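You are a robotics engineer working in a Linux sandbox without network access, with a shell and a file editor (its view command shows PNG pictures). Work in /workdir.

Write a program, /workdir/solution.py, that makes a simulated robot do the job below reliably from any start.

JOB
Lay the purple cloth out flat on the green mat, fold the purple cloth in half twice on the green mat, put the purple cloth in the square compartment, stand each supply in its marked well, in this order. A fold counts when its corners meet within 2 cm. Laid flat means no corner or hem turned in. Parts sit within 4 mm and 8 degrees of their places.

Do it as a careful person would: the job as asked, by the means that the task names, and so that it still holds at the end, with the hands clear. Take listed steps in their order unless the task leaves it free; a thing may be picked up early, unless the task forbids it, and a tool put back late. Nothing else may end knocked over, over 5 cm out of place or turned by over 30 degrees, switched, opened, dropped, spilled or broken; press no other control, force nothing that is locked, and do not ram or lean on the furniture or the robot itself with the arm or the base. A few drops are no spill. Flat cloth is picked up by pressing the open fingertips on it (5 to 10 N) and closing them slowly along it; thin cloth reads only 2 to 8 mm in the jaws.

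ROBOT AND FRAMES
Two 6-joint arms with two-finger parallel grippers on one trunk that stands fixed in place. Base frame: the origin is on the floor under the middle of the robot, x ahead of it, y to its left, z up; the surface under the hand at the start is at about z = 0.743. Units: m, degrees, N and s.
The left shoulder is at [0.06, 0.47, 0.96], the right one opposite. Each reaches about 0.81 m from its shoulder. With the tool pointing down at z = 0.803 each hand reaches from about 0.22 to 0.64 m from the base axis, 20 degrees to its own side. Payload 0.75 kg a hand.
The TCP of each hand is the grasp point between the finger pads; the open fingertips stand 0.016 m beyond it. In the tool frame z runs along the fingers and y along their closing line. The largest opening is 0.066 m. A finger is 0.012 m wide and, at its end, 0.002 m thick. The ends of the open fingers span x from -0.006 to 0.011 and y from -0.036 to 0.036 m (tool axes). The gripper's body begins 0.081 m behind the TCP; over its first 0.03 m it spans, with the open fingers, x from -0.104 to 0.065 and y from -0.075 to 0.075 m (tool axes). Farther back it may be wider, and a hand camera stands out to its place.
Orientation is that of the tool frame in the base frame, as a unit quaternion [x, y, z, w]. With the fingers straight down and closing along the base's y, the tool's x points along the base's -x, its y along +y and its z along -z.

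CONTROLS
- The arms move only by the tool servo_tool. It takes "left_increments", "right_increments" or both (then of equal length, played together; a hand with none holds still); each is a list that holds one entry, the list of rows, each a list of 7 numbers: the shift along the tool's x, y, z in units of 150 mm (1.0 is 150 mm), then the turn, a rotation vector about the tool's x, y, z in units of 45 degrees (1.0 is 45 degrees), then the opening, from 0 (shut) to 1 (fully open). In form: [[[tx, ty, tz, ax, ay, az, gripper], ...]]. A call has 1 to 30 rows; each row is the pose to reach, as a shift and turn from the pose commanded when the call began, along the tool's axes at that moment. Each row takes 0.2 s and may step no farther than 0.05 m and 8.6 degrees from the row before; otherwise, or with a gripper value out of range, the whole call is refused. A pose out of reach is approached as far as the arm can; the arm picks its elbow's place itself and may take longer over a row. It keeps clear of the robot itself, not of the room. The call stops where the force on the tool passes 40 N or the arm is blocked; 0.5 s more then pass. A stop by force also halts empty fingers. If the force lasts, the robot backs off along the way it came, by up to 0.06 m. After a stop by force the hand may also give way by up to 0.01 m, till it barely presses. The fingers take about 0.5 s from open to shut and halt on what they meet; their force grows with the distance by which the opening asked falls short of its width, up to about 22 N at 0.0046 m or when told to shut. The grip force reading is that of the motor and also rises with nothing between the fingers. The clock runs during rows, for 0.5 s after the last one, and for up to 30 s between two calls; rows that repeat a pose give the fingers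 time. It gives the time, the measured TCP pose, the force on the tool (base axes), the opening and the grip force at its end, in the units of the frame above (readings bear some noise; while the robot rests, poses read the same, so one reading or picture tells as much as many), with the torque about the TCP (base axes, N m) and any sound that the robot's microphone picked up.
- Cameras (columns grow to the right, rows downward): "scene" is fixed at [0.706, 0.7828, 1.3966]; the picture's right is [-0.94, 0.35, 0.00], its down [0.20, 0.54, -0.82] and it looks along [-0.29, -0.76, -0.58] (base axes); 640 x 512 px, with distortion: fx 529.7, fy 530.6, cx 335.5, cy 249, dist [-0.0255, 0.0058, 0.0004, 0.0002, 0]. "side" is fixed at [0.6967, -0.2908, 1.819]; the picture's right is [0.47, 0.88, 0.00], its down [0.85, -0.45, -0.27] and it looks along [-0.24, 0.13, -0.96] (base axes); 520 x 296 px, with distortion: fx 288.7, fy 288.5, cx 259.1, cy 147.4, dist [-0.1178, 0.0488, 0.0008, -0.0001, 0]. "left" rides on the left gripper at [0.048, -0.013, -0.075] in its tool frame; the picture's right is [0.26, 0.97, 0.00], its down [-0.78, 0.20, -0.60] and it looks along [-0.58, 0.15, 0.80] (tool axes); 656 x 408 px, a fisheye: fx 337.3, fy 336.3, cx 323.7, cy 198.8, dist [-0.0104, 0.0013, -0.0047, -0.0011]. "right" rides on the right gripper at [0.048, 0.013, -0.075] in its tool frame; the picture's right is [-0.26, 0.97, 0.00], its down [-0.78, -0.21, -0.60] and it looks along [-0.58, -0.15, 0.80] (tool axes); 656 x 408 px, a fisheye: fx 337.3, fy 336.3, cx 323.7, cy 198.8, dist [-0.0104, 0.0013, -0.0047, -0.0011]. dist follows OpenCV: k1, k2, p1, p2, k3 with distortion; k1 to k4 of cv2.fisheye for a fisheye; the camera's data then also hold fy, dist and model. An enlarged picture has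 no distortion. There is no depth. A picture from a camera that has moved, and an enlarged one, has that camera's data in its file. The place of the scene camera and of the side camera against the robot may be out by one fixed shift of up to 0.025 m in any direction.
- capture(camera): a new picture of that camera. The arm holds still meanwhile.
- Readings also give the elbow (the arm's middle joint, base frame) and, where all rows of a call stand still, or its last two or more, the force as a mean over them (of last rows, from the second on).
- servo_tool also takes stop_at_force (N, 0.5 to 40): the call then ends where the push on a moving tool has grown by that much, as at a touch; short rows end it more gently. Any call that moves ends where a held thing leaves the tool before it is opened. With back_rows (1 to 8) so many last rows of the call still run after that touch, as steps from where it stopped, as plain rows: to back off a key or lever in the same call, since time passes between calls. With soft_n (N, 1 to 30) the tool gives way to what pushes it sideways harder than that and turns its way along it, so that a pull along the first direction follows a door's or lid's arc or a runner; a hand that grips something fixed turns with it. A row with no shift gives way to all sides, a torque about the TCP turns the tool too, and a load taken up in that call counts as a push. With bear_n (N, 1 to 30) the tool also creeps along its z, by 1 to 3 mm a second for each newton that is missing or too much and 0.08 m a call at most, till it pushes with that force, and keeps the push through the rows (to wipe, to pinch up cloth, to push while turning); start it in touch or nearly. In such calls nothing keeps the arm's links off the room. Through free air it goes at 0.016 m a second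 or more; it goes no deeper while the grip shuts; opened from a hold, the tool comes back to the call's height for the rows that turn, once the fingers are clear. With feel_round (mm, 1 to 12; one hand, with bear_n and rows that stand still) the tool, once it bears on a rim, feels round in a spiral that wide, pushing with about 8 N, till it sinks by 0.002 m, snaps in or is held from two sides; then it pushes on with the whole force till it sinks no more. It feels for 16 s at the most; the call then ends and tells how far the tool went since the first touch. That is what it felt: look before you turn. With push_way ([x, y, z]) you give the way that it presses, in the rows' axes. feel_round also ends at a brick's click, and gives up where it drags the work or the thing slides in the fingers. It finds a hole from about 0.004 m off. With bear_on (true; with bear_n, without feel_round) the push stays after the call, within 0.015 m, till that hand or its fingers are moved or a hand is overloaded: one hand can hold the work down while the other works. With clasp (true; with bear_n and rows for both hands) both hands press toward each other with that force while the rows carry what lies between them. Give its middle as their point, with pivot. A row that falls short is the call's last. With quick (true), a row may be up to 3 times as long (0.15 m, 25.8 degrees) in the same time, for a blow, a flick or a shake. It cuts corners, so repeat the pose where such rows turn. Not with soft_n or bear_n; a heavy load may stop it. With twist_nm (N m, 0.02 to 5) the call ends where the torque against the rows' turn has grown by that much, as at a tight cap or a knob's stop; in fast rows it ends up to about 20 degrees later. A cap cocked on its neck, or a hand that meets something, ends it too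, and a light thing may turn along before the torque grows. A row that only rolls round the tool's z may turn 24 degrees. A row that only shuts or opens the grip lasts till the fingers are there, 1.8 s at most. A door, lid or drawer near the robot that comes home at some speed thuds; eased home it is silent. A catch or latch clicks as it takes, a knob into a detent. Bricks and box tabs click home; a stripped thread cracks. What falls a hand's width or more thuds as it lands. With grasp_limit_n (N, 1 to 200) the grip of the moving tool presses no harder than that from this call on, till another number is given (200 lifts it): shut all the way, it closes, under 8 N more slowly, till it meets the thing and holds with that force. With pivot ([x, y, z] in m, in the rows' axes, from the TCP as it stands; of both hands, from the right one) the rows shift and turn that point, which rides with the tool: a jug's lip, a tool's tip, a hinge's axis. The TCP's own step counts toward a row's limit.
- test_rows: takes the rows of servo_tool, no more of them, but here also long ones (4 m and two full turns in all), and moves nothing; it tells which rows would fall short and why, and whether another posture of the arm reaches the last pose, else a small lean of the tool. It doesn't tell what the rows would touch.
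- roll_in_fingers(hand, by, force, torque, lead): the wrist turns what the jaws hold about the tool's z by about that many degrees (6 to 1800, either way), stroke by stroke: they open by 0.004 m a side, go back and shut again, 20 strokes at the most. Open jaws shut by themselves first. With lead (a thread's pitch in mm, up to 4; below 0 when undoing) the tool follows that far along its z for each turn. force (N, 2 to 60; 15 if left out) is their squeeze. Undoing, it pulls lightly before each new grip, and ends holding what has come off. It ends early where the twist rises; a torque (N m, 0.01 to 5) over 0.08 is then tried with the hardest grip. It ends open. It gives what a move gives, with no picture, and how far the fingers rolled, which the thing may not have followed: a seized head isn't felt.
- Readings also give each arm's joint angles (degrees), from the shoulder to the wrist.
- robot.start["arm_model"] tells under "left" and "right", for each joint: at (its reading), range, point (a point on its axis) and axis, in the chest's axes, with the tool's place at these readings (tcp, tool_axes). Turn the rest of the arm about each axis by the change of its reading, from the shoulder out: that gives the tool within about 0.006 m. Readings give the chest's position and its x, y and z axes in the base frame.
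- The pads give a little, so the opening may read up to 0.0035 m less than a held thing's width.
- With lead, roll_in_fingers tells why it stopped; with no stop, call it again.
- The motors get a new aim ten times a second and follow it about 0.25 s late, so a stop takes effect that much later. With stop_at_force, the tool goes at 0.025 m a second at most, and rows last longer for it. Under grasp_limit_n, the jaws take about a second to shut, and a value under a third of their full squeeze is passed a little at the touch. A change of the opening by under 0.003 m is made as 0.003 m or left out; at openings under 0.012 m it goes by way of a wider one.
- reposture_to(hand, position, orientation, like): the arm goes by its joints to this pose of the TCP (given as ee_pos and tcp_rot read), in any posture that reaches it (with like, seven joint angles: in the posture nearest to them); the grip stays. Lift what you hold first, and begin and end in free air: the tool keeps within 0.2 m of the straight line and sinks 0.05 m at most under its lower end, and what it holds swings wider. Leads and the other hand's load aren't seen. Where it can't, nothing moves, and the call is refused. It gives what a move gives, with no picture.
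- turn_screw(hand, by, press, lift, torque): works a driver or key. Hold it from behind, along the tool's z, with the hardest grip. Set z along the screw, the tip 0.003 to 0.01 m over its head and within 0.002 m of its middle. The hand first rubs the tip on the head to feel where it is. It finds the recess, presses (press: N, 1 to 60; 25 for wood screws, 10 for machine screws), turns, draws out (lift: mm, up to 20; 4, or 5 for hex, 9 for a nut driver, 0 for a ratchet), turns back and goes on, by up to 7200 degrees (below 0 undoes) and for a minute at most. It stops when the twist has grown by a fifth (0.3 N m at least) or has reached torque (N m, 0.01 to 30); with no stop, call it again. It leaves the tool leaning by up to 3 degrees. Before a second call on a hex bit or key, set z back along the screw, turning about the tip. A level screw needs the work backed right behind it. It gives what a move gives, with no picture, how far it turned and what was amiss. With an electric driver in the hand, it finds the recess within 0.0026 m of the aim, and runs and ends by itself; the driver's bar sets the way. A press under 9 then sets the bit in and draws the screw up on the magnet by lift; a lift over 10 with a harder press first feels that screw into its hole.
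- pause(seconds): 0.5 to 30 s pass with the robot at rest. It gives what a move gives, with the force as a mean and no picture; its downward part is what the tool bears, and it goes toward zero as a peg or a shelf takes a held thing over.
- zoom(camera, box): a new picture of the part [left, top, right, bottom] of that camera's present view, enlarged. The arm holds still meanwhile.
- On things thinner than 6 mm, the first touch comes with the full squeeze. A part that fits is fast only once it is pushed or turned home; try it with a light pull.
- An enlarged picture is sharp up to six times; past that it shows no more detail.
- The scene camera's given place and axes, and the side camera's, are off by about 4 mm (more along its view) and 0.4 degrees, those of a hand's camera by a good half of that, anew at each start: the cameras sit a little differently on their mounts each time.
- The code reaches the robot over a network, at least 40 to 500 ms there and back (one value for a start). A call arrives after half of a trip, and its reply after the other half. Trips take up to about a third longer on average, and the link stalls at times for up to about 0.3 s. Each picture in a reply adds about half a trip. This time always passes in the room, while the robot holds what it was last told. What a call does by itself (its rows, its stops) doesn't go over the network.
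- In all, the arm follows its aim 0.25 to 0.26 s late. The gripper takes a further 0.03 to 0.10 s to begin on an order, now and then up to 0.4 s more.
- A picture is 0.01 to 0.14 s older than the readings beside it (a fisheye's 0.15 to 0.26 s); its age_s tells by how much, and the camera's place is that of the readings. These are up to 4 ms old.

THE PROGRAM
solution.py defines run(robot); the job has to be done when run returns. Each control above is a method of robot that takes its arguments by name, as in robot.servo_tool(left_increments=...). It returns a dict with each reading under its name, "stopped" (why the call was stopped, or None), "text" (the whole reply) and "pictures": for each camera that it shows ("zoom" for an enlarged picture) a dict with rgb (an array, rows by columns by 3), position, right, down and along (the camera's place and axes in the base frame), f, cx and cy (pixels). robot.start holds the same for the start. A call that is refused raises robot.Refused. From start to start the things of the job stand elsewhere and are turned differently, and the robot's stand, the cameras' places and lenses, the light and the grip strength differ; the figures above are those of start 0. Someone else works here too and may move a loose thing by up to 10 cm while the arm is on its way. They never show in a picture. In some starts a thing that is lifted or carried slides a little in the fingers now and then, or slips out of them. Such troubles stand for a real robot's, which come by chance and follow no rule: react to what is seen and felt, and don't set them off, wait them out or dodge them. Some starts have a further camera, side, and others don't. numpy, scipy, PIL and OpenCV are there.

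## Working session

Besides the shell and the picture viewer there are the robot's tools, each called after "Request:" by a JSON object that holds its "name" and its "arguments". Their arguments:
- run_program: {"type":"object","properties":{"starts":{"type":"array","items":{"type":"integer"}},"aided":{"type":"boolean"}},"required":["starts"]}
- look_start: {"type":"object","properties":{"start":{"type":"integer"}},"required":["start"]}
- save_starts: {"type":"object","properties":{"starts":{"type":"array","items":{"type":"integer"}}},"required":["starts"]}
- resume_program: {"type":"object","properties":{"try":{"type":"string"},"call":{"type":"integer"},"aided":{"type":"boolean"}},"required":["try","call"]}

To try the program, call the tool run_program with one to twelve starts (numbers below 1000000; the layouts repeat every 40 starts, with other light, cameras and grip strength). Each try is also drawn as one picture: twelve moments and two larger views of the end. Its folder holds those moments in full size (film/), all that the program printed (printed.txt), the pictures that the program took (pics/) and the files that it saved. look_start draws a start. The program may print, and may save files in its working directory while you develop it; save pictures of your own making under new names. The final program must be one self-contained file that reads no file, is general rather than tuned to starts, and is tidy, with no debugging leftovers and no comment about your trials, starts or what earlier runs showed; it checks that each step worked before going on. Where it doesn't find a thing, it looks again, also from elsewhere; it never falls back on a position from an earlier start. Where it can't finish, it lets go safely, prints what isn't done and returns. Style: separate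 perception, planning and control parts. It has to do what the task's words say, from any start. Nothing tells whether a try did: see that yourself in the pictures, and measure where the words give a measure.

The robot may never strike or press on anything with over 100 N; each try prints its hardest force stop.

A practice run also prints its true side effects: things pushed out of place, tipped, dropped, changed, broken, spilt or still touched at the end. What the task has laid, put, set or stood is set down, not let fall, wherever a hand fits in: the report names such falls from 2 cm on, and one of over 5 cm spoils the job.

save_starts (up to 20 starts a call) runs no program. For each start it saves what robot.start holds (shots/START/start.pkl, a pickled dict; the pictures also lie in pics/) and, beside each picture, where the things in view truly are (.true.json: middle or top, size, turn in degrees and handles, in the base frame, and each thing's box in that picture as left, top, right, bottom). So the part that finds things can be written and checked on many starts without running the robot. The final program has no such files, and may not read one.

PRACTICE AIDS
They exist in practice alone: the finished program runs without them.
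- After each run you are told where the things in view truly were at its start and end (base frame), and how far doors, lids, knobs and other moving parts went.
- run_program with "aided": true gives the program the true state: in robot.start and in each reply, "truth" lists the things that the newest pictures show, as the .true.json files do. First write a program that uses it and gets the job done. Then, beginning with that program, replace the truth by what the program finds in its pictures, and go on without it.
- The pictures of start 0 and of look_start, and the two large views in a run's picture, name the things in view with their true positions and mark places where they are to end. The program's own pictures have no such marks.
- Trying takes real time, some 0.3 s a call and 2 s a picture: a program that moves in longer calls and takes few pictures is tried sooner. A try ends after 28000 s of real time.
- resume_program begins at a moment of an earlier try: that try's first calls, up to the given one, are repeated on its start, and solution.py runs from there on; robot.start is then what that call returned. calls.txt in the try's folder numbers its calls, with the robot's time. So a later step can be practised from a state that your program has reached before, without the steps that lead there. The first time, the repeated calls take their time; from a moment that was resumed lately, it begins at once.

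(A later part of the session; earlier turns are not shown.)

```bash
cd /workdir/dev/src; cat 30_cloth_view.py 40_arm.py
```

```text
# ======================================================================================
# Perception: the cloth
# ======================================================================================

CLOTH_SIDE = 0.33
OUTLINE_STEP = 0.002


def cloth_masks(view):
    """Where a picture shows the cloth, and where a dark part of the robot hides the table."""
    red, blue, bright = view.tints()
    purple = morph((blue > 0.28) & (red > -0.05) & (red < blue + 0.1), cv2.MORPH_OPEN, 1)
    petal = (bright > 95) & (blue > -0.08) & (red > -0.15) & (red < 0.45)
    leaf = (red < 0.02) & (blue < red - 0.25)
    grain = (view.eye[2] - MAT_Z) / view.focal[0]
    cloth = purple | (petal & (ndimage.distance_transform_edt(~purple) * grain < 0.010))
    cloth = morph(cloth | (leaf & morph(cloth, cv2.MORPH_CLOSE, min(0.008 / grain, 20))), cv2.MORPH_CLOSE, 2)
    red, blue, bright = view.tints(1.5)
    dark = ~cloth & (red > -0.15) & (bright < np.where(blue > -0.22, 110, 55))
    return cloth, morph(morph(dark, cv2.MORPH_OPEN, 3), cv2.MORPH_DILATE, 4)


def evenly_spaced(loop, step):
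    closed = np.vstack([loop, loop[:1]])
    run = np.append(0.0, np.cumsum(length(np.diff(closed, axis=0))))
    marks = np.arange(0.0, run[-1], step)
    return np.column_stack([np.interp(marks, run, closed[:, k]) for k in (0, 1)])


class Silhouette:
    """The cloth's shape from above, each part taken from the steepest view that shows it."""

    def __init__(self, views, centre, half=0.32, z=MAT_Z + 0.002):
        self.grid = Grid(centre, half, 0.001)
        points = at_height(self.grid.xy, z)
        vote = np.zeros(points.shape[:2])
        for view in views:
            cloth, hidden = cloth_masks(view)
            says = view.from_above(np.where(hidden, 0.0, 2.0 * cloth - 1), points)
            vote += says * unit(view.eye - points)[..., 2] ** 6
        self.known = vote != 0
        loops = outlines(morph(morph(vote > 0, cv2.MORPH_CLOSE, 4), cv2.MORPH_OPEN, 1))
        self.mask = np.zeros(vote.shape, np.uint8)
        cv2.fillPoly(self.mask, [loop.astype(np.int32) for loop in loops[:1]], 1)
        self.area = self.mask.sum() * self.grid.step ** 2
        self.found = self.area > 0.002
        if self.found:
            self.centre = self.grid.xy[self.mask > 0].mean(0)
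            loop = ndimage.gaussian_filter1d(self.grid.place(loops[0][::-1]), 1.0, axis=0, mode="wrap")
            self.outline = evenly_spaced(loop, OUTLINE_STEP)
            self.depths = (ndimage.distance_transform_edt(self.mask)
                           - ndimage.distance_transform_edt(1 - self.mask)) * self.grid.step

    def depth(self, xy):
        """How far inside the outline the points lie."""
        return sample(self.depths, self.grid.cell(np.atleast_2d(xy)))

    def entry(self, xy, inward):
        """Where a line through the point enters the cloth."""
        line = xy + np.arange(-0.04, 0.16, 0.001)[:, None] * inward
        return line[(self.depth(line) > 0).argmax()]

    def along(self, index, distance=0.0):
        """The outline's point at that distance anticlockwise from the given one."""
        return self.outline[(index + int(round(distance / OUTLINE_STEP))) % len(self.outline)]

    def angles(self, scale):
        """The inner angle at each point of the outline, in degrees."""
        every = np.arange(len(self.outline))
        ahead, behind = (self.along(every, d) - self.outline for d in (scale, -scale))
        return np.degrees(np.arctan2((across(ahead) * behind).sum(1), (ahead * behind).sum(1))) % 360

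    def tips(self):
        """Indices of the outline's pointed places."""
        angles = (self.angles(0.016) + self.angles(0.036)) / 2
        return np.flatnonzero((angles == ndimage.minimum_filter1d(angles, 21, mode="wrap")) & (angles < 150))

    def stretch(self, first, last):
        """The outline from one index anticlockwise to another."""
        return self.along(first + np.arange((last - first) % len(self.outline) + 1))

    def quadrangle(self):
        """The corners of four straight edges fitted to the outline: near left, near right, far right, far left."""
        corners = cv2.boxPoints(cv2.minAreaRect((self.outline * 1000).astype(np.float32))).astype(float) / 1000
        for _ in range(2):
            inward = across(unit(np.roll(corners, -1, 0) - corners))
            nearest = ((self.outline[:, None] - corners) * inward).sum(-1).argmin(1)
            if np.bincount(nearest, minlength=4).min() < 8:
                break
            lines = np.array([cv2.fitLine(self.outline[nearest == k] * 1000, cv2.DIST_HUBER, 1.0, 0.01, 0.001)[:, 0]
                              for k in range(4)], float)
            normals = across(lines[:, :2])
            if np.abs((normals * inward).sum(1)).min() < 0.95:
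                break
            offsets = (normals * lines[:, 2:]).sum(1) / 1000
            corners = np.array([np.linalg.solve(normals[[k - 1, k]], offsets[[k - 1, k]]) for k in range(4)])
        return np.roll(corners, -int(unit(np.roll(corners, -1, 0) - corners)[:, 1].argmin()), 0)

    def sides(self):
        corners = self.quadrangle()
        return length(np.roll(corners, -1, 0) - corners)

    def faults(self):
        """For each corner of the quadrangle and each edge after it: how far the outline strays from it."""
        corners = self.quadrangle()
        edges = [np.abs(self.depth(np.linspace(corners[k], corners[(k + 1) % 4], 40)[4:-4])).max() for k in range(4)]
        return length(self.outline[:, None] - corners).min(0), np.array(edges)

    def agrees_with(self, view, point):
        """Whether a hand's picture shows the cloth round the point where this silhouette has it."""
        places = Grid(point, 0.07, 0.003).xy.reshape(-1, 2)
        pixels = view.project(at_height(places, point[2] + 0.003))
        cloth, hidden = (sample(mask, pixels) > 0.5 for mask in cloth_masks(view))
        depth = self.depth(places)
        telling = view.shows(pixels) & ~hidden & (np.abs(depth) > 0.012)
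        return (cloth != (depth > 0))[telling].sum() <= 0.2 * telling.sum()


def edge_offset(view, point, inward, reach=0.03):
    """How far from the point, along `inward`, a hand's picture has the cloth's edge; or None."""
    cloth, hidden = cloth_masks(view)
    steps, found = np.arange(-reach, reach, 0.0005), []
    for aside in np.linspace(-0.006, 0.006, 5):
        pixels = view.project(point + aside * np.cross(inward, UP) + steps[:, None] * inward)
        first = (sample(cloth, pixels, 0.0) > 0.5).argmax()
        if first > 3 and sample(hidden, pixels[first - 3:first], 1.0).max() < 0.5:
            found.append(steps[first])
    return np.median(found) if found else None


def corner_ahead(view, point, ahead, aside):
    """The cloth's corner that lies farthest ahead of the point and to one side, from a hand's picture; or None."""
    cloth, hidden = cloth_masks(view)
    pixels = np.vstack([np.zeros((0, 2))] + [loop for loop in outlines(cloth) if len(loop) > 60])
    offsets = view.on_plane(pixels, point[2]) - point
    near = (offsets @ ahead > 0.008) & (length(offsets) < 0.17)
    if not near.any():
        return None
    best = np.where(near, offsets @ (ahead + aside), -1.0).argmax()
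    clear = view.shows(pixels[best], 4) and sample(morph(hidden, cv2.MORPH_DILATE, 3), pixels[[best]])[0] < 0.5
    return point + offsets[best] if clear else None
# ======================================================================================
# Planning: the arms' kinematics and reach
# ======================================================================================

FULL_OPENING = 0.066
LOWEST_ELBOW = math.radians(12.5)
MOST_ROLL = 150.0
PLATFORM_ROOM = 0.022
HAND_ROOM = 0.015

# Spheres that cover the gripper: the centre from the fingertips in tool axes, and the radius.
HAND_SPHERES = np.array([[0.0, 0.0, -0.035, 0.028], [0.0, 0.035, -0.075, 0.025], [0.0, -0.035, -0.075, 0.025],
                         [0.0, 0.05, -0.125, 0.035], [0.0, -0.05, -0.125, 0.035], [-0.08, 0.0, -0.125, 0.035],
                         [0.04, 0.0, -0.11, 0.03], [0.0, 0.0, -0.165, 0.045], [0.0, 0.0, -0.215, 0.04]])


class Arm:
    """One arm's geometry, and a learnt model of how its true pose differs from its readings."""

    def __init__(self, model, chest):
        points = carry(chest, np.array(model["point"]))
        self.shoulder = points[1]
        self.upper = length(points[3] - points[1])
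        self.fore = length(points[5] - points[3])
        self.hand = length(carry(chest, np.array(model["tcp"])) - points[5])
        self.reach = self.upper + self.fore - 0.014
        self.tip = pose(TIP)
        self.information = np.eye(18)
        self.error = np.zeros(18)

    def jacobian(self, tool):
        """The tool's twist per radian of each joint, in the elbow-up posture."""
        wrist = tool[:3, 3] - self.hand * tool[:3, 2]
        out = wrist - self.shoulder
        span = min(length(out), self.upper + self.fore - 0.004)
        hinge = unit(np.cross(UP, out))
        rise = math.acos((span ** 2 + self.upper ** 2 - self.fore ** 2) / (2 * span * self.upper))
        elbow = self.shoulder + turn(-hinge * rise) @ unit(out) * self.upper
        forearm = unit(wrist - elbow)
        axes = np.array([UP, hinge, hinge, forearm, unit(np.cross(forearm, tool[:3, 2])), tool[:3, 2]])
        pivots = np.array([self.shoulder, self.shoulder, elbow, wrist, wrist, wrist])
        return np.vstack([np.cross(axes, tool[:3, 3] - pivots).T, axes.T])

    def error_basis(self, tool):
        """Twists from one standard deviation of each joint offset, tool offset and base offset."""
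        zero, one, axes = np.zeros((3, 3)), np.eye(3), tool[:3, :3]
        lever = np.cross(one, tool[:3, 3] - self.shoulder).T
        return np.hstack([self.jacobian(tool) * [0.01, 0.01, 0.015, 0.04, 0.03, 0.04],
                          np.vstack([axes, zero]) * 0.005, np.vstack([zero, axes]) * 0.01,
                          np.vstack([one, zero]) * 0.02, np.vstack([lever, one]) * 0.015])

    def correction(self, reading):
        return nudge(self.error_basis(reading) @ self.error, reading[:3, 3])

    def certainty(self, reading):
        basis = self.error_basis(reading)
        spread = basis @ np.linalg.solve(self.information, basis.T)
        return np.linalg.inv(spread + np.linalg.inv(twist_prior(0.001, 0.2)))

    def learn(self, reading, twist, information):
        """Take in a sighting that found the corrected pose still off by `twist`."""
        basis = self.error_basis(reading)
        total = twist_between(reading, nudge(twist, reading[:3, 3]) @ self.correction(reading) @ reading)
        noise = np.linalg.inv(information + twist_prior(0.1, 20)) + np.linalg.inv(twist_prior(0.00025, 0.06))
        weighted = basis.T @ np.linalg.inv(noise)
        self.information += weighted @ basis
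        self.error += np.linalg.solve(self.information, weighted @ (total - basis @ self.error))

    def tips_at(self, reading):
        return self.correction(reading) @ reading @ self.tip

    def reading_for(self, tips):
        tool = tips @ np.linalg.inv(self.tip)
        reading = tool
        for _ in range(3):
            reading = np.linalg.inv(self.correction(reading)) @ tool
        return reading

    def azimuth(self, point):
        return bearing(np.asarray(point)[:2] - self.shoulder[:2])

    def wrist(self, tips):
        """Where the joint readings have the wrist at this fingertip pose."""
        return carry(self.reading_for(tips), [0.0, 0.0, -self.hand])

    def slack(self, wrists):
        """How much farther out the wrist could be, given the arm's length and the shoulder's range."""
        out = wrists - self.shoulder
        r, z = length(out[..., :2]), out[..., 2]
        from_elbow = np.hypot(r - self.upper * math.cos(LOWEST_ELBOW), z - self.upper * math.sin(LOWEST_ELBOW))
        low = z < r * math.tan(LOWEST_ELBOW)
        return np.minimum(self.reach - np.hypot(r, z), np.where(low, self.fore - from_elbow, 1.0))

    def within_reach(self, tips, toward=None, most=80.0):
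        """The pose with its tips swung toward a bearing just as far as the reach demands; or None."""
        point, wrist = tips[:3, 3], self.wrist(tips)
        if self.slack(wrist) >= -0.002:
            return tips
        hinge = np.cross(heading(self.azimuth(point) if toward is None else toward), UP)
        swings = turn(np.radians(np.arange(0.0, most + 0.1, 0.5))[:, None] * hinge)
        backs = swings @ tips[:3, 2] * -(self.hand + TIP[2])
        best = 0
        for _ in range(2):
            best = np.minimum(self.slack(wrist + backs - backs[best]), 0.0).argmax()
            found = pose(point, swings[best] @ tips[:3, :3])
            wrist = self.wrist(found)
        return found if self.slack(wrist) >= -0.002 else None

    def reaching(self, point, yaw=None, least_tilt=0.0):
        """A fingertip pose in free air, at the point or else as near to it as the arm gets."""
        outward = self.azimuth(point)
        axes = tool_axes(outward if yaw is None else yaw, least_tilt, outward)
        most = np.interp(point[2] - MAT_Z, [0.0, 0.12], [42.0, 68.0]) - least_tilt
        for short in np.arange(0.0, 0.5, 0.005):
            found = self.within_reach(pose(point - short * heading(outward), axes), most=max(most, 0.0))
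            if found is not None:
                return self.off_platform(found)
        raise Setback("a place is out of reach")

    def level_pose(self, point, yaw, least_tilt=0.0):
        """A pose with both fingertips at the point's height that the arm reaches, clear of its platform; or None."""
        outward = self.azimuth(point)
        tips = self.within_reach(pose(point, tool_axes(yaw, least_tilt)), outward + wrap(yaw - outward, 180.0),
                                 43.0 - least_tilt)
        if tips is None or abs(wrap(yaw - outward)) > MOST_ROLL:
            return None
        tips = self.off_platform(tips, 180.0 + wrap(yaw, 180.0))
        return tips if self.room_from_platform(tips) > PLATFORM_ROOM else None

    def manages(self, tips):
        """Whether the arm can take this very pose."""
        outward, (yaw, lean) = self.azimuth(tips[:3, 3]), yaw_and_lean(tips[:3, :3])
        return (self.slack(self.wrist(tips)) >= -0.002 and abs(wrap(yaw - outward)) < MOST_ROLL and length(lean) < 50
                and lean @ heading(outward) > -25 and self.room_from_platform(tips) > PLATFORM_ROOM)

    def straight_way(self, start, end, count):
        """Poses on the straight way between two, within reach and with the wrist rolling within its range."""
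        ends = []
        for t in (start, end):
            yaw, lean = yaw_and_lean(t[:3, :3])
            outward = self.azimuth(t[:3, 3])
            ends.append(np.array([*t[:3, 3], outward + wrap(yaw - outward), *lean[:2]]))
        way = [pose(v[:3], tool_axes(v[3], length(v[4:]), bearing(v[4:]))) for v in np.linspace(*ends, count + 1)[1:]]
        reached = [self.within_reach(t, most=30.0) for t in way[:-1]]
        return [t if r is None else r for t, r in zip(way, reached)] + [end]

    def spheres(self, tips):
        """Spheres that cover the gripper and the forearm."""
        wrist = carry(tips, HAND_SPHERES[-1, :3])
        back = unit(0.3 * UP - heading(self.azimuth(wrist)))
        centres = np.vstack([carry(tips, HAND_SPHERES[:, :3]), wrist + np.outer([0.06, 0.12, 0.18, 0.24], back)])
        return centres, np.append(HAND_SPHERES[:, 3], [0.04] * 4)

    def room_from_platform(self, tips):
        """The gripper's distance from the platform that carries the arms."""
        beyond = carry(self.reading_for(tips) @ self.tip, HAND_SPHERES[:, :3]) - self.shoulder - [0.11, 0.0, -0.125]
        return (length(np.maximum(beyond[:, ::2], 0.0)) - HAND_SPHERES[:, 3]).min()

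    def off_platform(self, tips, toward=180.0):
        """The pose with its tips swung toward a bearing just as far as the platform demands."""
        poses = (swung(tips, toward, tilt) for tilt in range(0, 31, 2))
        return next((t for t in poses if self.room_from_platform(t) > PLATFORM_ROOM), tips)


def room_between(arms, poses):
    (a, a_radii), (b, b_radii) = (arms[h].spheres(poses[h]) for h in HANDS)
    return (length(a[:, None] - b) - a_radii[:, None] - b_radii).min()
```

```bash
cd /workdir/dev/src; cat 50_cloth_plan.py 60_rig.py
```

```text
# ======================================================================================
# Planning: holds on the cloth and the ways to lay it
# ======================================================================================
# A hold is a dict from hand to fingertip pose.
#
# In a nip one fingertip presses on the cloth `bite` inside its edge, and the other sweeps up to it along
# `way`: the hem then stands up flat between the jaws. `tips` is the level pose with the tips on the edge.
# A sweep is the reverse: the inner fingertip pins the cloth while the other one strokes it flat up to the edge.
Nip = collections.namedtuple("Nip", "tips way bite layers")

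NIP_BITE = 0.019
FLAP = 0.013
CORNER_INSET = 0.018
CURL_ROOM = 0.045
SWEEP_BITE = 0.04
NEAREST_NIP = 0.268
FARTHEST_HANG = 0.72


def work_centre(mat):
    """The place on the mat for the open cloth that both arms reach best."""
    return np.array([np.clip(0.46, mat[0] - 0.022, mat[0] + 0.026), mat[1] + 0.02, MAT_Z])


def middle_of(hold):
    return np.mean([tips[:3, 3] for tips in hold.values()], 0)


def line_of(hold):
    """From the right hand's fingertips to the left hand's."""
    return at_height(hold["left"][:3, 3] - hold["right"][:3, 3], 0.0)


def moved(hold, shift):
    return {h: shifted(tips, shift) for h, tips in hold.items()}


def placed(hold, middle, swing):
    """The hold moved to a new middle and turned by so many degrees."""
    move = nudge(np.append(middle - middle_of(hold), UP * math.radians(swing)), middle_of(hold))
    return {h: move @ tips for h, tips in hold.items()}


def widened(hold, extra):
    return {h: shifted(tips, SIDE[h] * unit(line_of(hold)) * extra / 2) for h, tips in hold.items()}


def reachable(arms, hold):
    """The poses in free air, leaning as the reach, the platform and the other hand demand."""
    poses = {}
    for h, tips in hold.items():
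        found = arms[h].within_reach(tips, most=70.0)
        poses[h] = (arms[h].reaching(tips[:3, 3], yaw_and_lean(tips[:3, :3])[0]) if found is None
                    else arms[h].off_platform(found))
    if len(poses) == 2:
        near = min(poses, key=lambda h: poses[h][0, 3])
        for _ in range(12):
            if room_between(arms, poses) < HAND_ROOM:
                poses[near] = swung(poses[near], bearing(-SIDE[near] * line_of(poses)), 2.0)
    return poses


def nip_options(arm, point, inward, bite=NIP_BITE, layers=1, least_tilt=0.0):
    """(cost, nip) for a point on the cloth's edge, the most upright and square to the edge first."""
    options, outward = [], arm.azimuth(point)
    for quarter, skew in itertools.product((90, -90), (0, 10, -10, 20, -20, 32, -32, 46, -46, 65, -65)):
        way, depth = heading(bearing(inward) + skew), bite / math.cos(math.radians(min(abs(skew), 40)))
        farthest = point + way * (depth if way @ heading(outward) > 0 else 0.3 * depth)
        tips = arm.level_pose(farthest if point[0] > 0.35 else point + 0.3 * depth * way, bearing(way) + quarter, least_tilt)
        if tips is not None:
            cost = (skew / 28) ** 2 + (tilt_of(tips[:3, 2]) / 30) ** 2 + abs(wrap(bearing(way) + quarter - outward)) / 600
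            options.append((cost, Nip(pose(point, tips[:3, :3]), way, depth, layers)))
    return sorted(options, key=lambda option: option[0])


def astride(nip, opening, step):
    """The pose with the inner fingertip at the nip's bite and the outer one lower by `step`."""
    roll = turn(np.cross(nip.way, UP) * step / max(opening, 0.01))
    return pose(nip.tips[:3, 3] + nip.way * (nip.bite - opening / 2), roll @ nip.tips[:3, :3])


def closed(nips):
    """The hold in which the nips end."""
    return {h: shifted(nip.tips, nip.way * nip.bite) for h, nip in nips.items()}


def best_pair(arms, options):
    """The cheapest nips for both hands that keep them clear of each other; or None."""
    for pair in sorted(itertools.product(*options), key=lambda pair: pair[0][0] + pair[1][0]):
        nips = {h: nip for h, (_, nip) in zip(HANDS, pair)}
        if min(room_between(arms, hold) for hold in (closed(nips), {h: n.tips for h, n in nips.items()})) > HAND_ROOM:
            return nips
    return None


def edge_options(arm, shape, index, distance, bite, z=MAT_Z):
    """Nip options at that distance along the outline from one of its points."""
    inward = across(unit(shape.along(index, distance + 0.014) - shape.along(index, distance - 0.014)))
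    return nip_options(arm, at_height(shape.along(index, distance), z), inward, bite)


def single_nip(arms, shape, index, bite, hands=HANDS, z=MAT_Z):
    """The better hand's nip beside a tip of the outline; or None."""
    options = [(cost - 2 * SIDE[h] * shape.outline[index, 1], {h: nip}) for h in hands for sense in (1, -1)
               for cost, nip in edge_options(arms[h], shape, index, sense * bite, bite, z)[:1]]
    return min(options, key=lambda option: option[0])[1] if options else None


def double_nip(arms, shape, spots, bite):
    """Nips at two spots (a tip's index and a distance from it), and each hand's yaw for the taut edge; or None."""
    spots = sorted(spots, key=lambda spot: -shape.along(*spot)[1])
    runs = {h: bearing(shape.along(k, d + 0.02 * np.sign(d)) - shape.along(k, d - 0.014 * np.sign(d)))
            for h, (k, d) in zip(HANDS, spots)}
    nips = best_pair(arms, [edge_options(arms[h], shape, *spot, bite) for h, spot in zip(HANDS, spots)])
    if nips is None:
        return None
    return nips, {h: -90 * SIDE[h] * np.sign(-nip.tips[:3, 0] @ heading(runs[h])) for h, nip in nips.items()}


def likely_hems(shape):
    """(log odds, first, last) that the outline runs along one hem between two of its tips, the likeliest first."""
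    angles, found = shape.angles(0.016), []
    for pair in itertools.combinations(shape.tips(), 2):
        spots = shape.outline[list(pair)]
        chord, normal = length(spots[1] - spots[0]) / CLOTH_SIDE, across(unit(spots[1] - spots[0]))
        bulge, ends = min((np.abs((shape.stretch(*ends) - spots[0]) @ normal).max(), ends)
                          for ends in (pair, pair[::-1]))
        blunt = np.maximum(angles[list(pair)] - 95, 0).sum()
        found.append((24 * abs((shape.centre - spots[0]) @ normal) - 5 * bulge - 0.038 * blunt - 0.7
                      - 4 * max(0.93 - chord, 0) - 28 * max(chord - 1.02, 0.5 - chord, 0), *ends))
    return sorted(found, reverse=True)


def farthest_pair(shape):
    """Indices of the outline's two points farthest apart, the one nearer to the robot first."""
    apart = length(shape.outline[:, None] - shape.outline)
    return sorted(np.unravel_index(apart.argmax(), apart.shape), key=lambda k: shape.outline[k, 0])


def unfolding_moves(shape, last_move, last_area, inset):
    """Two-handed holds worth trying on this silhouette, the most promising first."""
    share, hems = shape.area / CLOTH_SIDE ** 2, likely_hems(shape)
    if share > 0.65:
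        def merit(odds, first, last):
            chord = shape.outline[last] - shape.outline[first]
            was_held = last_move == "hem" and chord[1] < -0.8 * length(chord)
            return (0.3 * max(odds, 0.0) + 3 - 12 * max(0.98 - length(chord) / CLOTH_SIDE, 0) - was_held
                    - 0.5 * abs(unit(chord)[0]))
        hems = sorted(((merit(*hem), *hem[1:]) for hem in hems if hem[0] > -1.5), reverse=True)
    stuck = last_move == "hem" and shape.area < min(last_area * 1.1, 0.65 * CLOTH_SIDE ** 2)
    moves = [("hem", [(first, inset), (last, -inset)]) for odds, first, last in hems if odds > -0.3 and not stuck]
    near, far = farthest_pair(shape)
    if last_move != "skew" and length(shape.outline[near] - shape.outline[far]) > 1.06 * CLOTH_SIDE:
        moves += [("skew", [(far, -sense * inset), (near, sense * 0.07)]) for sense in (1, -1)]
    if last_move == "skew":
        moves += [("hem", [(first, inset), (last, -inset)]) for odds, first, last in hems[:1] if odds > -1.0]
    return moves


def squared_up(arms, hold, yaws, middle, share):
    """The hold moved to a new middle, and turned by that share toward lying along y with the given yaws."""
    poses = placed(hold, middle, share * wrap(90 - bearing(line_of(hold))))
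    for h, tips in hold.items():
        outward = arms[h].azimuth(tips[:3, 3])
        yaw = outward + wrap(yaw_and_lean(tips[:3, :3])[0] - outward)
        poses[h] = pose(poses[h][:3, 3], tool_axes(yaw + share * (yaws[h] - yaw)))
    return poses


def draping(end, way, drop, run):
    """Holds that draw cloth, hanging `drop` long, over the table along `way` and down to the end poses."""
    knee = 0.82 * drop
    return [moved(end, UP * height - way * back)
            for back, height in ((run, drop + 0.025), (run - 0.02, drop), (min(knee + 0.02, run - 0.05), knee),
                                 (0.04, 0.035), (0.0, 0.0))]


def is_open(shape):
    """Whether the cloth lies so nearly square that smoothing may do the rest."""
    return shape.area > 0.85 * CLOTH_SIDE ** 2 and shape.sides().min() > 0.28 and shape.faults()[0].max() < 0.032


def is_flat(shape, mat, slack=0.0):
    corners, (blunt, wavy) = shape.quadrangle(), shape.faults()
    return (shape.sides().min() > 0.325 - slack and blunt.max() < 0.008 + slack and wavy.max() < 0.006 + slack
            and (np.abs(corners - mat[:2]) < MAT_HALF + 0.002 + slack).all())


def rough_spots(shape, held_corners=()):
    """(point, inward, bite) of the sweeps that lay out turned or raised corners and hems."""
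    corners, (blunt, wavy), sides = shape.quadrangle(), shape.faults(), shape.sides()
    spots = []
    for k, corner in enumerate(corners):
        if k in held_corners or blunt[k] > 0.0065 or (not held_corners and min(sides[k - 1], sides[k]) < 0.325):
            spots.append((corner, unit(corners.mean(0) - corner), blunt[k]))
        hem = np.linspace(corner, corners[(k + 1) % 4], 40)[4:-4]
        missing = -shape.depth(hem)
        if missing.max() > 0.005 + 0.003 * bool(held_corners):
            spots.append((hem[missing.argmax()], across(unit(hem[-1] - hem[0])), missing.max()))
    return [(at_height(point, MAT_Z), inward, np.clip(2 * missing + 0.022, 0.045, 0.075)) for point, inward, missing in spots]


def sweep_turns(arms, spots):
    """The nips for sweeping the spots, for both hands at once where they have room."""
    queues = {h: [] for h in HANDS}
    for point, inward, bite in spots:
        options = {h: nip_options(arms[h], point, inward, bite) for h in HANDS}
        able = [h for h in HANDS if options[h]]
        if able:
            hand = min(able, key=lambda h: options[h][0][0] - 2 * SIDE[h] * point[1])
            queues[hand].append(options[hand])
    turns = []
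    for pair in itertools.zip_longest(*queues.values()):
        both = all(pair) and best_pair(arms, [options[:4] for options in pair])
        turns += [both] if both else [{h: options[0][1]} for h, options in zip(HANDS, pair) if options]
    return turns


def end_options(arm, corners, own, other, inset=CORNER_INSET, **kind):
    """Nip options on the edge between two of a quadrangle's corners, beside the first."""
    run = unit(corners[other] - corners[own])
    inward = across(run) * np.sign(across(run) @ (corners.mean(0) - corners[own]))
    return nip_options(arm, at_height(corners[own] + inset * run, MAT_Z), inward, **kind)


def second_fold_nips(arms, corners):
    """Nips on both ends of the folded cloth's right edge: the right hand upright, the left leaning away from it."""
    kind = dict(bite=NIP_BITE + 0.002, layers=2)
    right = end_options(arms["right"], corners, 2, 1, **kind)[:3]
    pairs = (best_pair(arms, [end_options(arms["left"], corners, 1, 2, least_tilt=tilt, **kind)[:8], right])
             for tilt in (20, 26, 32, 38))
    return next(filter(None, pairs), None)


def turn_between(corners, frame):
    """By how many degrees a quadrangle has to turn to lie square with a frame."""
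    return wrap(bearing(frame[:3, 0]) - bearing(corners[2] + corners[3] - corners[0] - corners[1]), 90.0)
# ======================================================================================
# Control: motion and cameras
# ======================================================================================

ROW_SHIFT = 0.049
ROW_TURN = math.radians(8.4)
CALL_ROWS = 30
EMPTY_GAP = 0.0007
LARGEST_SHORTFALL = 0.07
JOINT_FRICTION = np.radians([0.15, 0.0, 0.5, 0.25, 0.3, 0.3])
FRICTION_PER_METRE = np.radians([0.0, 2.6, 0.0, 0.0, 0.0, 0.0])
JOINT_DROOP = np.radians([0.0, 0.45, 0.0, 0.0, 0.0, 0.0])
DROOP_PER_METRE = np.radians([0.0, -2.7, 0.0, 0.0, 0.0, 0.0])
JOINT_STIFFNESS = np.array([150.0, 500.0, 420.0, 40.0, 80.0, 40.0])
USUAL_POSTURE = [0.0, 0.0, 0.0, 90.0, 0.0, 80.0, 0.0]


class Rig:
    """Moves the fingertips to true poses in the table frame and takes corrected pictures.

    The table frame is the base frame, turned about the mat's middle to lie square with the mat.
    """

    def __init__(self, robot):
        self.robot = robot
        self.state = robot.start
        self.fixed = [c for c in ("scene", "side") if c in robot.start["pictures"]]
        self.gain = {}
        self.camera_fix = {c: np.eye(4) for c in self.fixed}
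        self.opening = {h: float(np.clip(self.state[h + "_opening"], 0, FULL_OPENING)) for h in HANDS}
        self.droop = {h: JOINT_DROOP.copy() for h in HANDS}
        self.adrift = set()
        self.set_frame(np.eye(4))
        self.command = {h: self.base_reading(h) for h in HANDS}

    def set_frame(self, frame):
        self.frame = frame
        start = self.robot.start
        chest = frame @ pose(start["chest position"], np.array(start["chest axes"]).T)
        self.arms = {h: Arm(start["arm_model"][h], chest) for h in HANDS}

    # ---- readings

    def base_reading(self, hand):
        return pose(self.state[hand + "_ee_pos"], Rotation.from_quat(self.state[hand + "_tcp_rot"]).as_matrix())

    def reading(self, hand):
        return self.frame @ self.base_reading(hand)

    def tips(self, hand):
        return self.arms[hand].tips_at(self.reading(hand))

    def place(self, hand):
        return self.tips(hand)[:3, 3]

    def gap(self, hand):
        return self.state[hand + "_opening"]

    def force(self, hand):
        return self.frame[:3, :3] @ self.state.get(hand + "_mean force", self.state[hand + "_force"])

    # ---- motion

    def pause(self, seconds=0.5):
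        self.state = self.robot.pause(seconds=seconds)

    def commands_for(self, hand, path, rest):
        """Base-frame commands that lead the joints by their friction and droop along a fingertip path."""
        arm, before, commands = self.arms[hand], self.reading(hand), []
        for tips in path:
            aim = arm.reading_for(tips)
            jacobian, lever = arm.jacobian(aim), length((aim[:3, 3] - arm.shoulder)[:2])
            friction = JOINT_FRICTION + FRICTION_PER_METRE * lever
            droop = self.droop[hand] + DROOP_PER_METRE * lever
            travel = np.linalg.lstsq(jacobian, twist_between(before, aim), rcond=0.01)[0]
            commands.append(nudge(jacobian @ (friction * np.tanh(2 * travel / friction) + droop), aim[:3, 3]) @ aim)
            before = aim
        if rest:
            commands += [commands[-1], nudge(jacobian @ droop, before[:3, 3]) @ before]
        return [np.linalg.inv(self.frame) @ c for c in commands]

    def split(self, rows):
        """Rows of (command, opening) by hand, divided so that each step is within the limits."""
        steps, before = [], self.command
        for row in rows:
            moves = {h: twist_between(before[h], command) for h, (command, _) in row.items()}
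            parts = int(max(max(length(m[:3]) / ROW_SHIFT, length(m[3:]) / ROW_TURN) for m in moves.values())) + 1
            steps += [{h: (nudge(moves[h] * part / parts, before[h][:3, 3]) @ before[h], row[h][1]) for h in row}
                      for part in range(1, parts + 1)]
            before = {h: row[h][0] for h in row}
        return steps

    def send(self, commands, opening, **options):
        """Play base-frame commands with an opening, or one a row. A slip or a slight shortfall does not end them."""
        widths = {h: np.atleast_1d(self.opening[h] if opening is None else opening) for h in commands}
        rows = [{h: (command, widths[h][min(k, len(widths[h]) - 1)]) for h, command in zip(commands, row)}
                for k, row in enumerate(zip(*commands.values()))]
        while rows:
            rows, increments = self.split(rows), {}
            for h in commands:
                origin, listed = np.linalg.inv(self.command[h]), []
                for row in rows[:CALL_ROWS]:
                    self.command[h], self.opening[h] = row[h]
                    step = origin @ self.command[h]
                    listed.append([*(step[:3, 3] / 0.15), *(np.degrees(turn_vector(step[:3, :3])) / 45),
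                                   np.clip(self.opening[h] / FULL_OPENING, 0, 1)])
                increments[h + "_increments"] = [np.array(listed).tolist()]
            self.state = self.robot.servo_tool(**increments, **options)
            rows = rows[self.rows_played(commands):]

    def rows_played(self, hands):
        """How many rows of the last call are done with; raises Setback if the arms met an obstacle."""
        text = self.state["text"]
        ended = re.search(r"(?:stopped in|as far as the arm can:) row (\d+)", text)
        if not ended and not self.state["stopped"]:
            return CALL_ROWS
        self.command.update({h: self.base_reading(h) for h in hands})
        self.adrift.update(hands)
        if self.state["stopped"]:
            if not ended or "held thing left" not in text:
                raise Setback("an arm met an obstacle")
            return max(int(ended.group(1)) - 1, 1)
        if max(map(float, re.findall(r"short by ([\d.]+) m", text)), default=0.0) > LARGEST_SHORTFALL:
            raise Setback("a place is out of reach")
        return int(ended.group(1))

    def reposture(self, hand, tips):
        """Go by the joints to a pose in free air; after that the commanded pose is known exactly."""
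        command = self.commands_for(hand, [tips], True)[-1]
        try:
            self.state = self.robot.reposture_to(hand=hand, position=command[:3, 3].tolist(), like=USUAL_POSTURE,
                                                 orientation=Rotation.from_matrix(command[:3, :3]).as_quat().tolist())
        except self.robot.Refused:
            return
        self.command[hand] = self.base_reading(hand) if self.state["stopped"] else command
        self.adrift.discard(hand)

    def follow(self, paths, opening=None, rest=False, **options):
        """Play fingertip paths of equal length, one pose a row. With `rest` the arms end without drift."""
        self.send({h: self.commands_for(h, path, rest) for h, path in paths.items()}, opening, **options)

    def route(self, stops, pace=0.045):
        """Paths through each hand's list of poses, the hands passing their n-th poses together."""
        paths = {h: [self.tips(h)] for h in stops}
        for leg in zip(*stops.values()):
            moves = [twist_between(paths[h][-1], t) for h, t in zip(stops, leg)]
            count = int(max(max(length(m[:3]) / pace, length(m[3:]) / (0.92 * ROW_TURN)) for m in moves)) + 1
            for h, t in zip(stops, leg):
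                paths[h] += self.arms[h].straight_way(paths[h][-1], t, count)
        return {h: path[1:] for h, path in paths.items()}

    def go(self, stops, opening=None, pace=0.045, rest=False, **options):
        """Move through free air; coming to rest also teaches how far the joints droop."""
        self.follow(self.route(stops, pace), opening, rest, **options)
        if rest and not self.state["stopped"] and "out of reach" not in self.state["text"]:
            for h, poses in stops.items():
                self.droop[h] += 0.7 * np.clip(self.joint_error(h, poses[-1]), -0.04, 0.04)

    def joint_error(self, hand, tips):
        aim = self.arms[hand].reading_for(tips)
        return np.linalg.lstsq(self.arms[hand].jacobian(aim), twist_between(self.reading(hand), aim), rcond=0.01)[0]

    def settle(self, goals, tolerance, tries=3):
        """Correct the hands' poses until their fingertips are within the tolerance."""
        for _ in range(tries):
            if all(length(self.place(h) - t[:3, 3]) < tolerance for h, t in goals.items()):
                break
            self.go({h: [t] for h, t in goals.items()}, rest=True)

    def work(self, twists, opening=None, **options):
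        """Play twists about the fingertips from the present commands, one a row, as for pressing or gripping."""
        back = np.linalg.inv(self.frame)
        self.send({h: [back @ nudge(twist, self.place(h)) @ self.frame @ self.command[h] for twist in rows]
                   for h, rows in twists.items()}, opening, **options)

    def push(self, shifts, opening=None, **options):
        """Play a shift, or one a row, from the present commands."""
        self.work({h: np.pad(np.atleast_2d(rows), ((0, 0), (0, 3))) for h, rows in shifts.items()}, opening, **options)

    def grip(self, hands, opening, **options):
        self.push({h: np.zeros((np.size(opening), 3)) for h in hands}, opening, **options)

    def give(self, hand, force):
        """The shift of the command that makes the soft joints exert this force at the fingertips."""
        lever = self.arms[hand].jacobian(self.reading(hand))[:3]
        return lever @ (lever.T @ force / JOINT_STIFFNESS)

    # ---- pictures

    def develop(self, camera, picture):
        view = View(picture, self.frame)
        fix = self.camera_fix[camera] if camera in self.fixed else self.arms[camera].correction(self.reading(camera))
        view.pose = fix @ view.nominal
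        if self.gain.get(camera) is None:
            self.gain[camera] = colour_gain(view)
        if self.gain[camera] is not None:
            view.rgb = view.rgb * self.gain[camera]
        return view

    def first_view(self, camera):
        return self.develop(camera, self.robot.start["pictures"][camera])

    def look(self, camera):
        return self.develop(camera, self.robot.capture(camera=camera)["pictures"][camera])

    def look_at(self, camera, points):
        """A fixed camera's picture, enlarged to the part that holds the points."""
        whole = self.first_view(camera)
        pixels = whole.project(points)
        low = np.clip(pixels.min(0), 0, whole.size - 40)
        high = np.clip(pixels.max(0), low + 40, whole.size)
        box = [int(v) for v in (*low, *high)]
        return self.develop(camera, self.robot.zoom(camera=camera, box=box)["pictures"]["zoom"])


def holding(rig, hands):
    return all(rig.opening[h] == 0.0 and rig.gap(h) > EMPTY_GAP for h in hands)


def parking_pose(rig, hand):
    arm = rig.arms[hand]
    return pose(at_height(arm.shoulder + 0.30 * heading(8 * SIDE[hand]), MAT_Z + 0.26), tool_axes())


def park(rig, hands=HANDS):
    """Raise the hands and swing them out of the fixed cameras' view of the mat."""
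    stops = {}
    for h in hands:
        raised = at_height(rig.place(h), max(rig.place(h)[2], MAT_Z + 0.13))
        yaw, lean = yaw_and_lean(rig.tips(h)[:3, :3])
        stops[h] = [rig.arms[h].reaching(raised, yaw, length(lean)), parking_pose(rig, h)]
    rig.go(stops)
    for h in rig.adrift.intersection(hands):
        rig.reposture(h, parking_pose(rig, h))


def retreat(rig, mat):
    """After a setback: set down on the mat whatever the hands still hold, let go and park them."""
    full = [h for h in HANDS if holding(rig, [h])]
    for h in set(HANDS).difference(full):
        park(rig, [h])
    if full:
        stops = {}
        for h in full:
            here, yaw = rig.place(h), yaw_and_lean(rig.tips(h)[:3, :3])[0]
            there = mat + [-0.05, 0.1 * SIDE[h], 0.03]
            if (np.abs(here - mat)[:2] < MAT_HALF - 0.03).all():
                there[:2] = here[:2]
            high = max(here[2], MAT_Z + 0.09)
            stops[h] = [rig.arms[h].reaching(p, yaw) for p in (at_height(here, high), at_height(there, high), there)]
        holds = [reachable(rig.arms, dict(zip(full, poses))) for poses in zip(*stops.values())]
        rig.go({h: [hold[h] for hold in holds] for h in full}, pace=0.03)
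        rig.grip(full, max(rig.gap(h) for h in full) + 0.02)
        park(rig, full)
```

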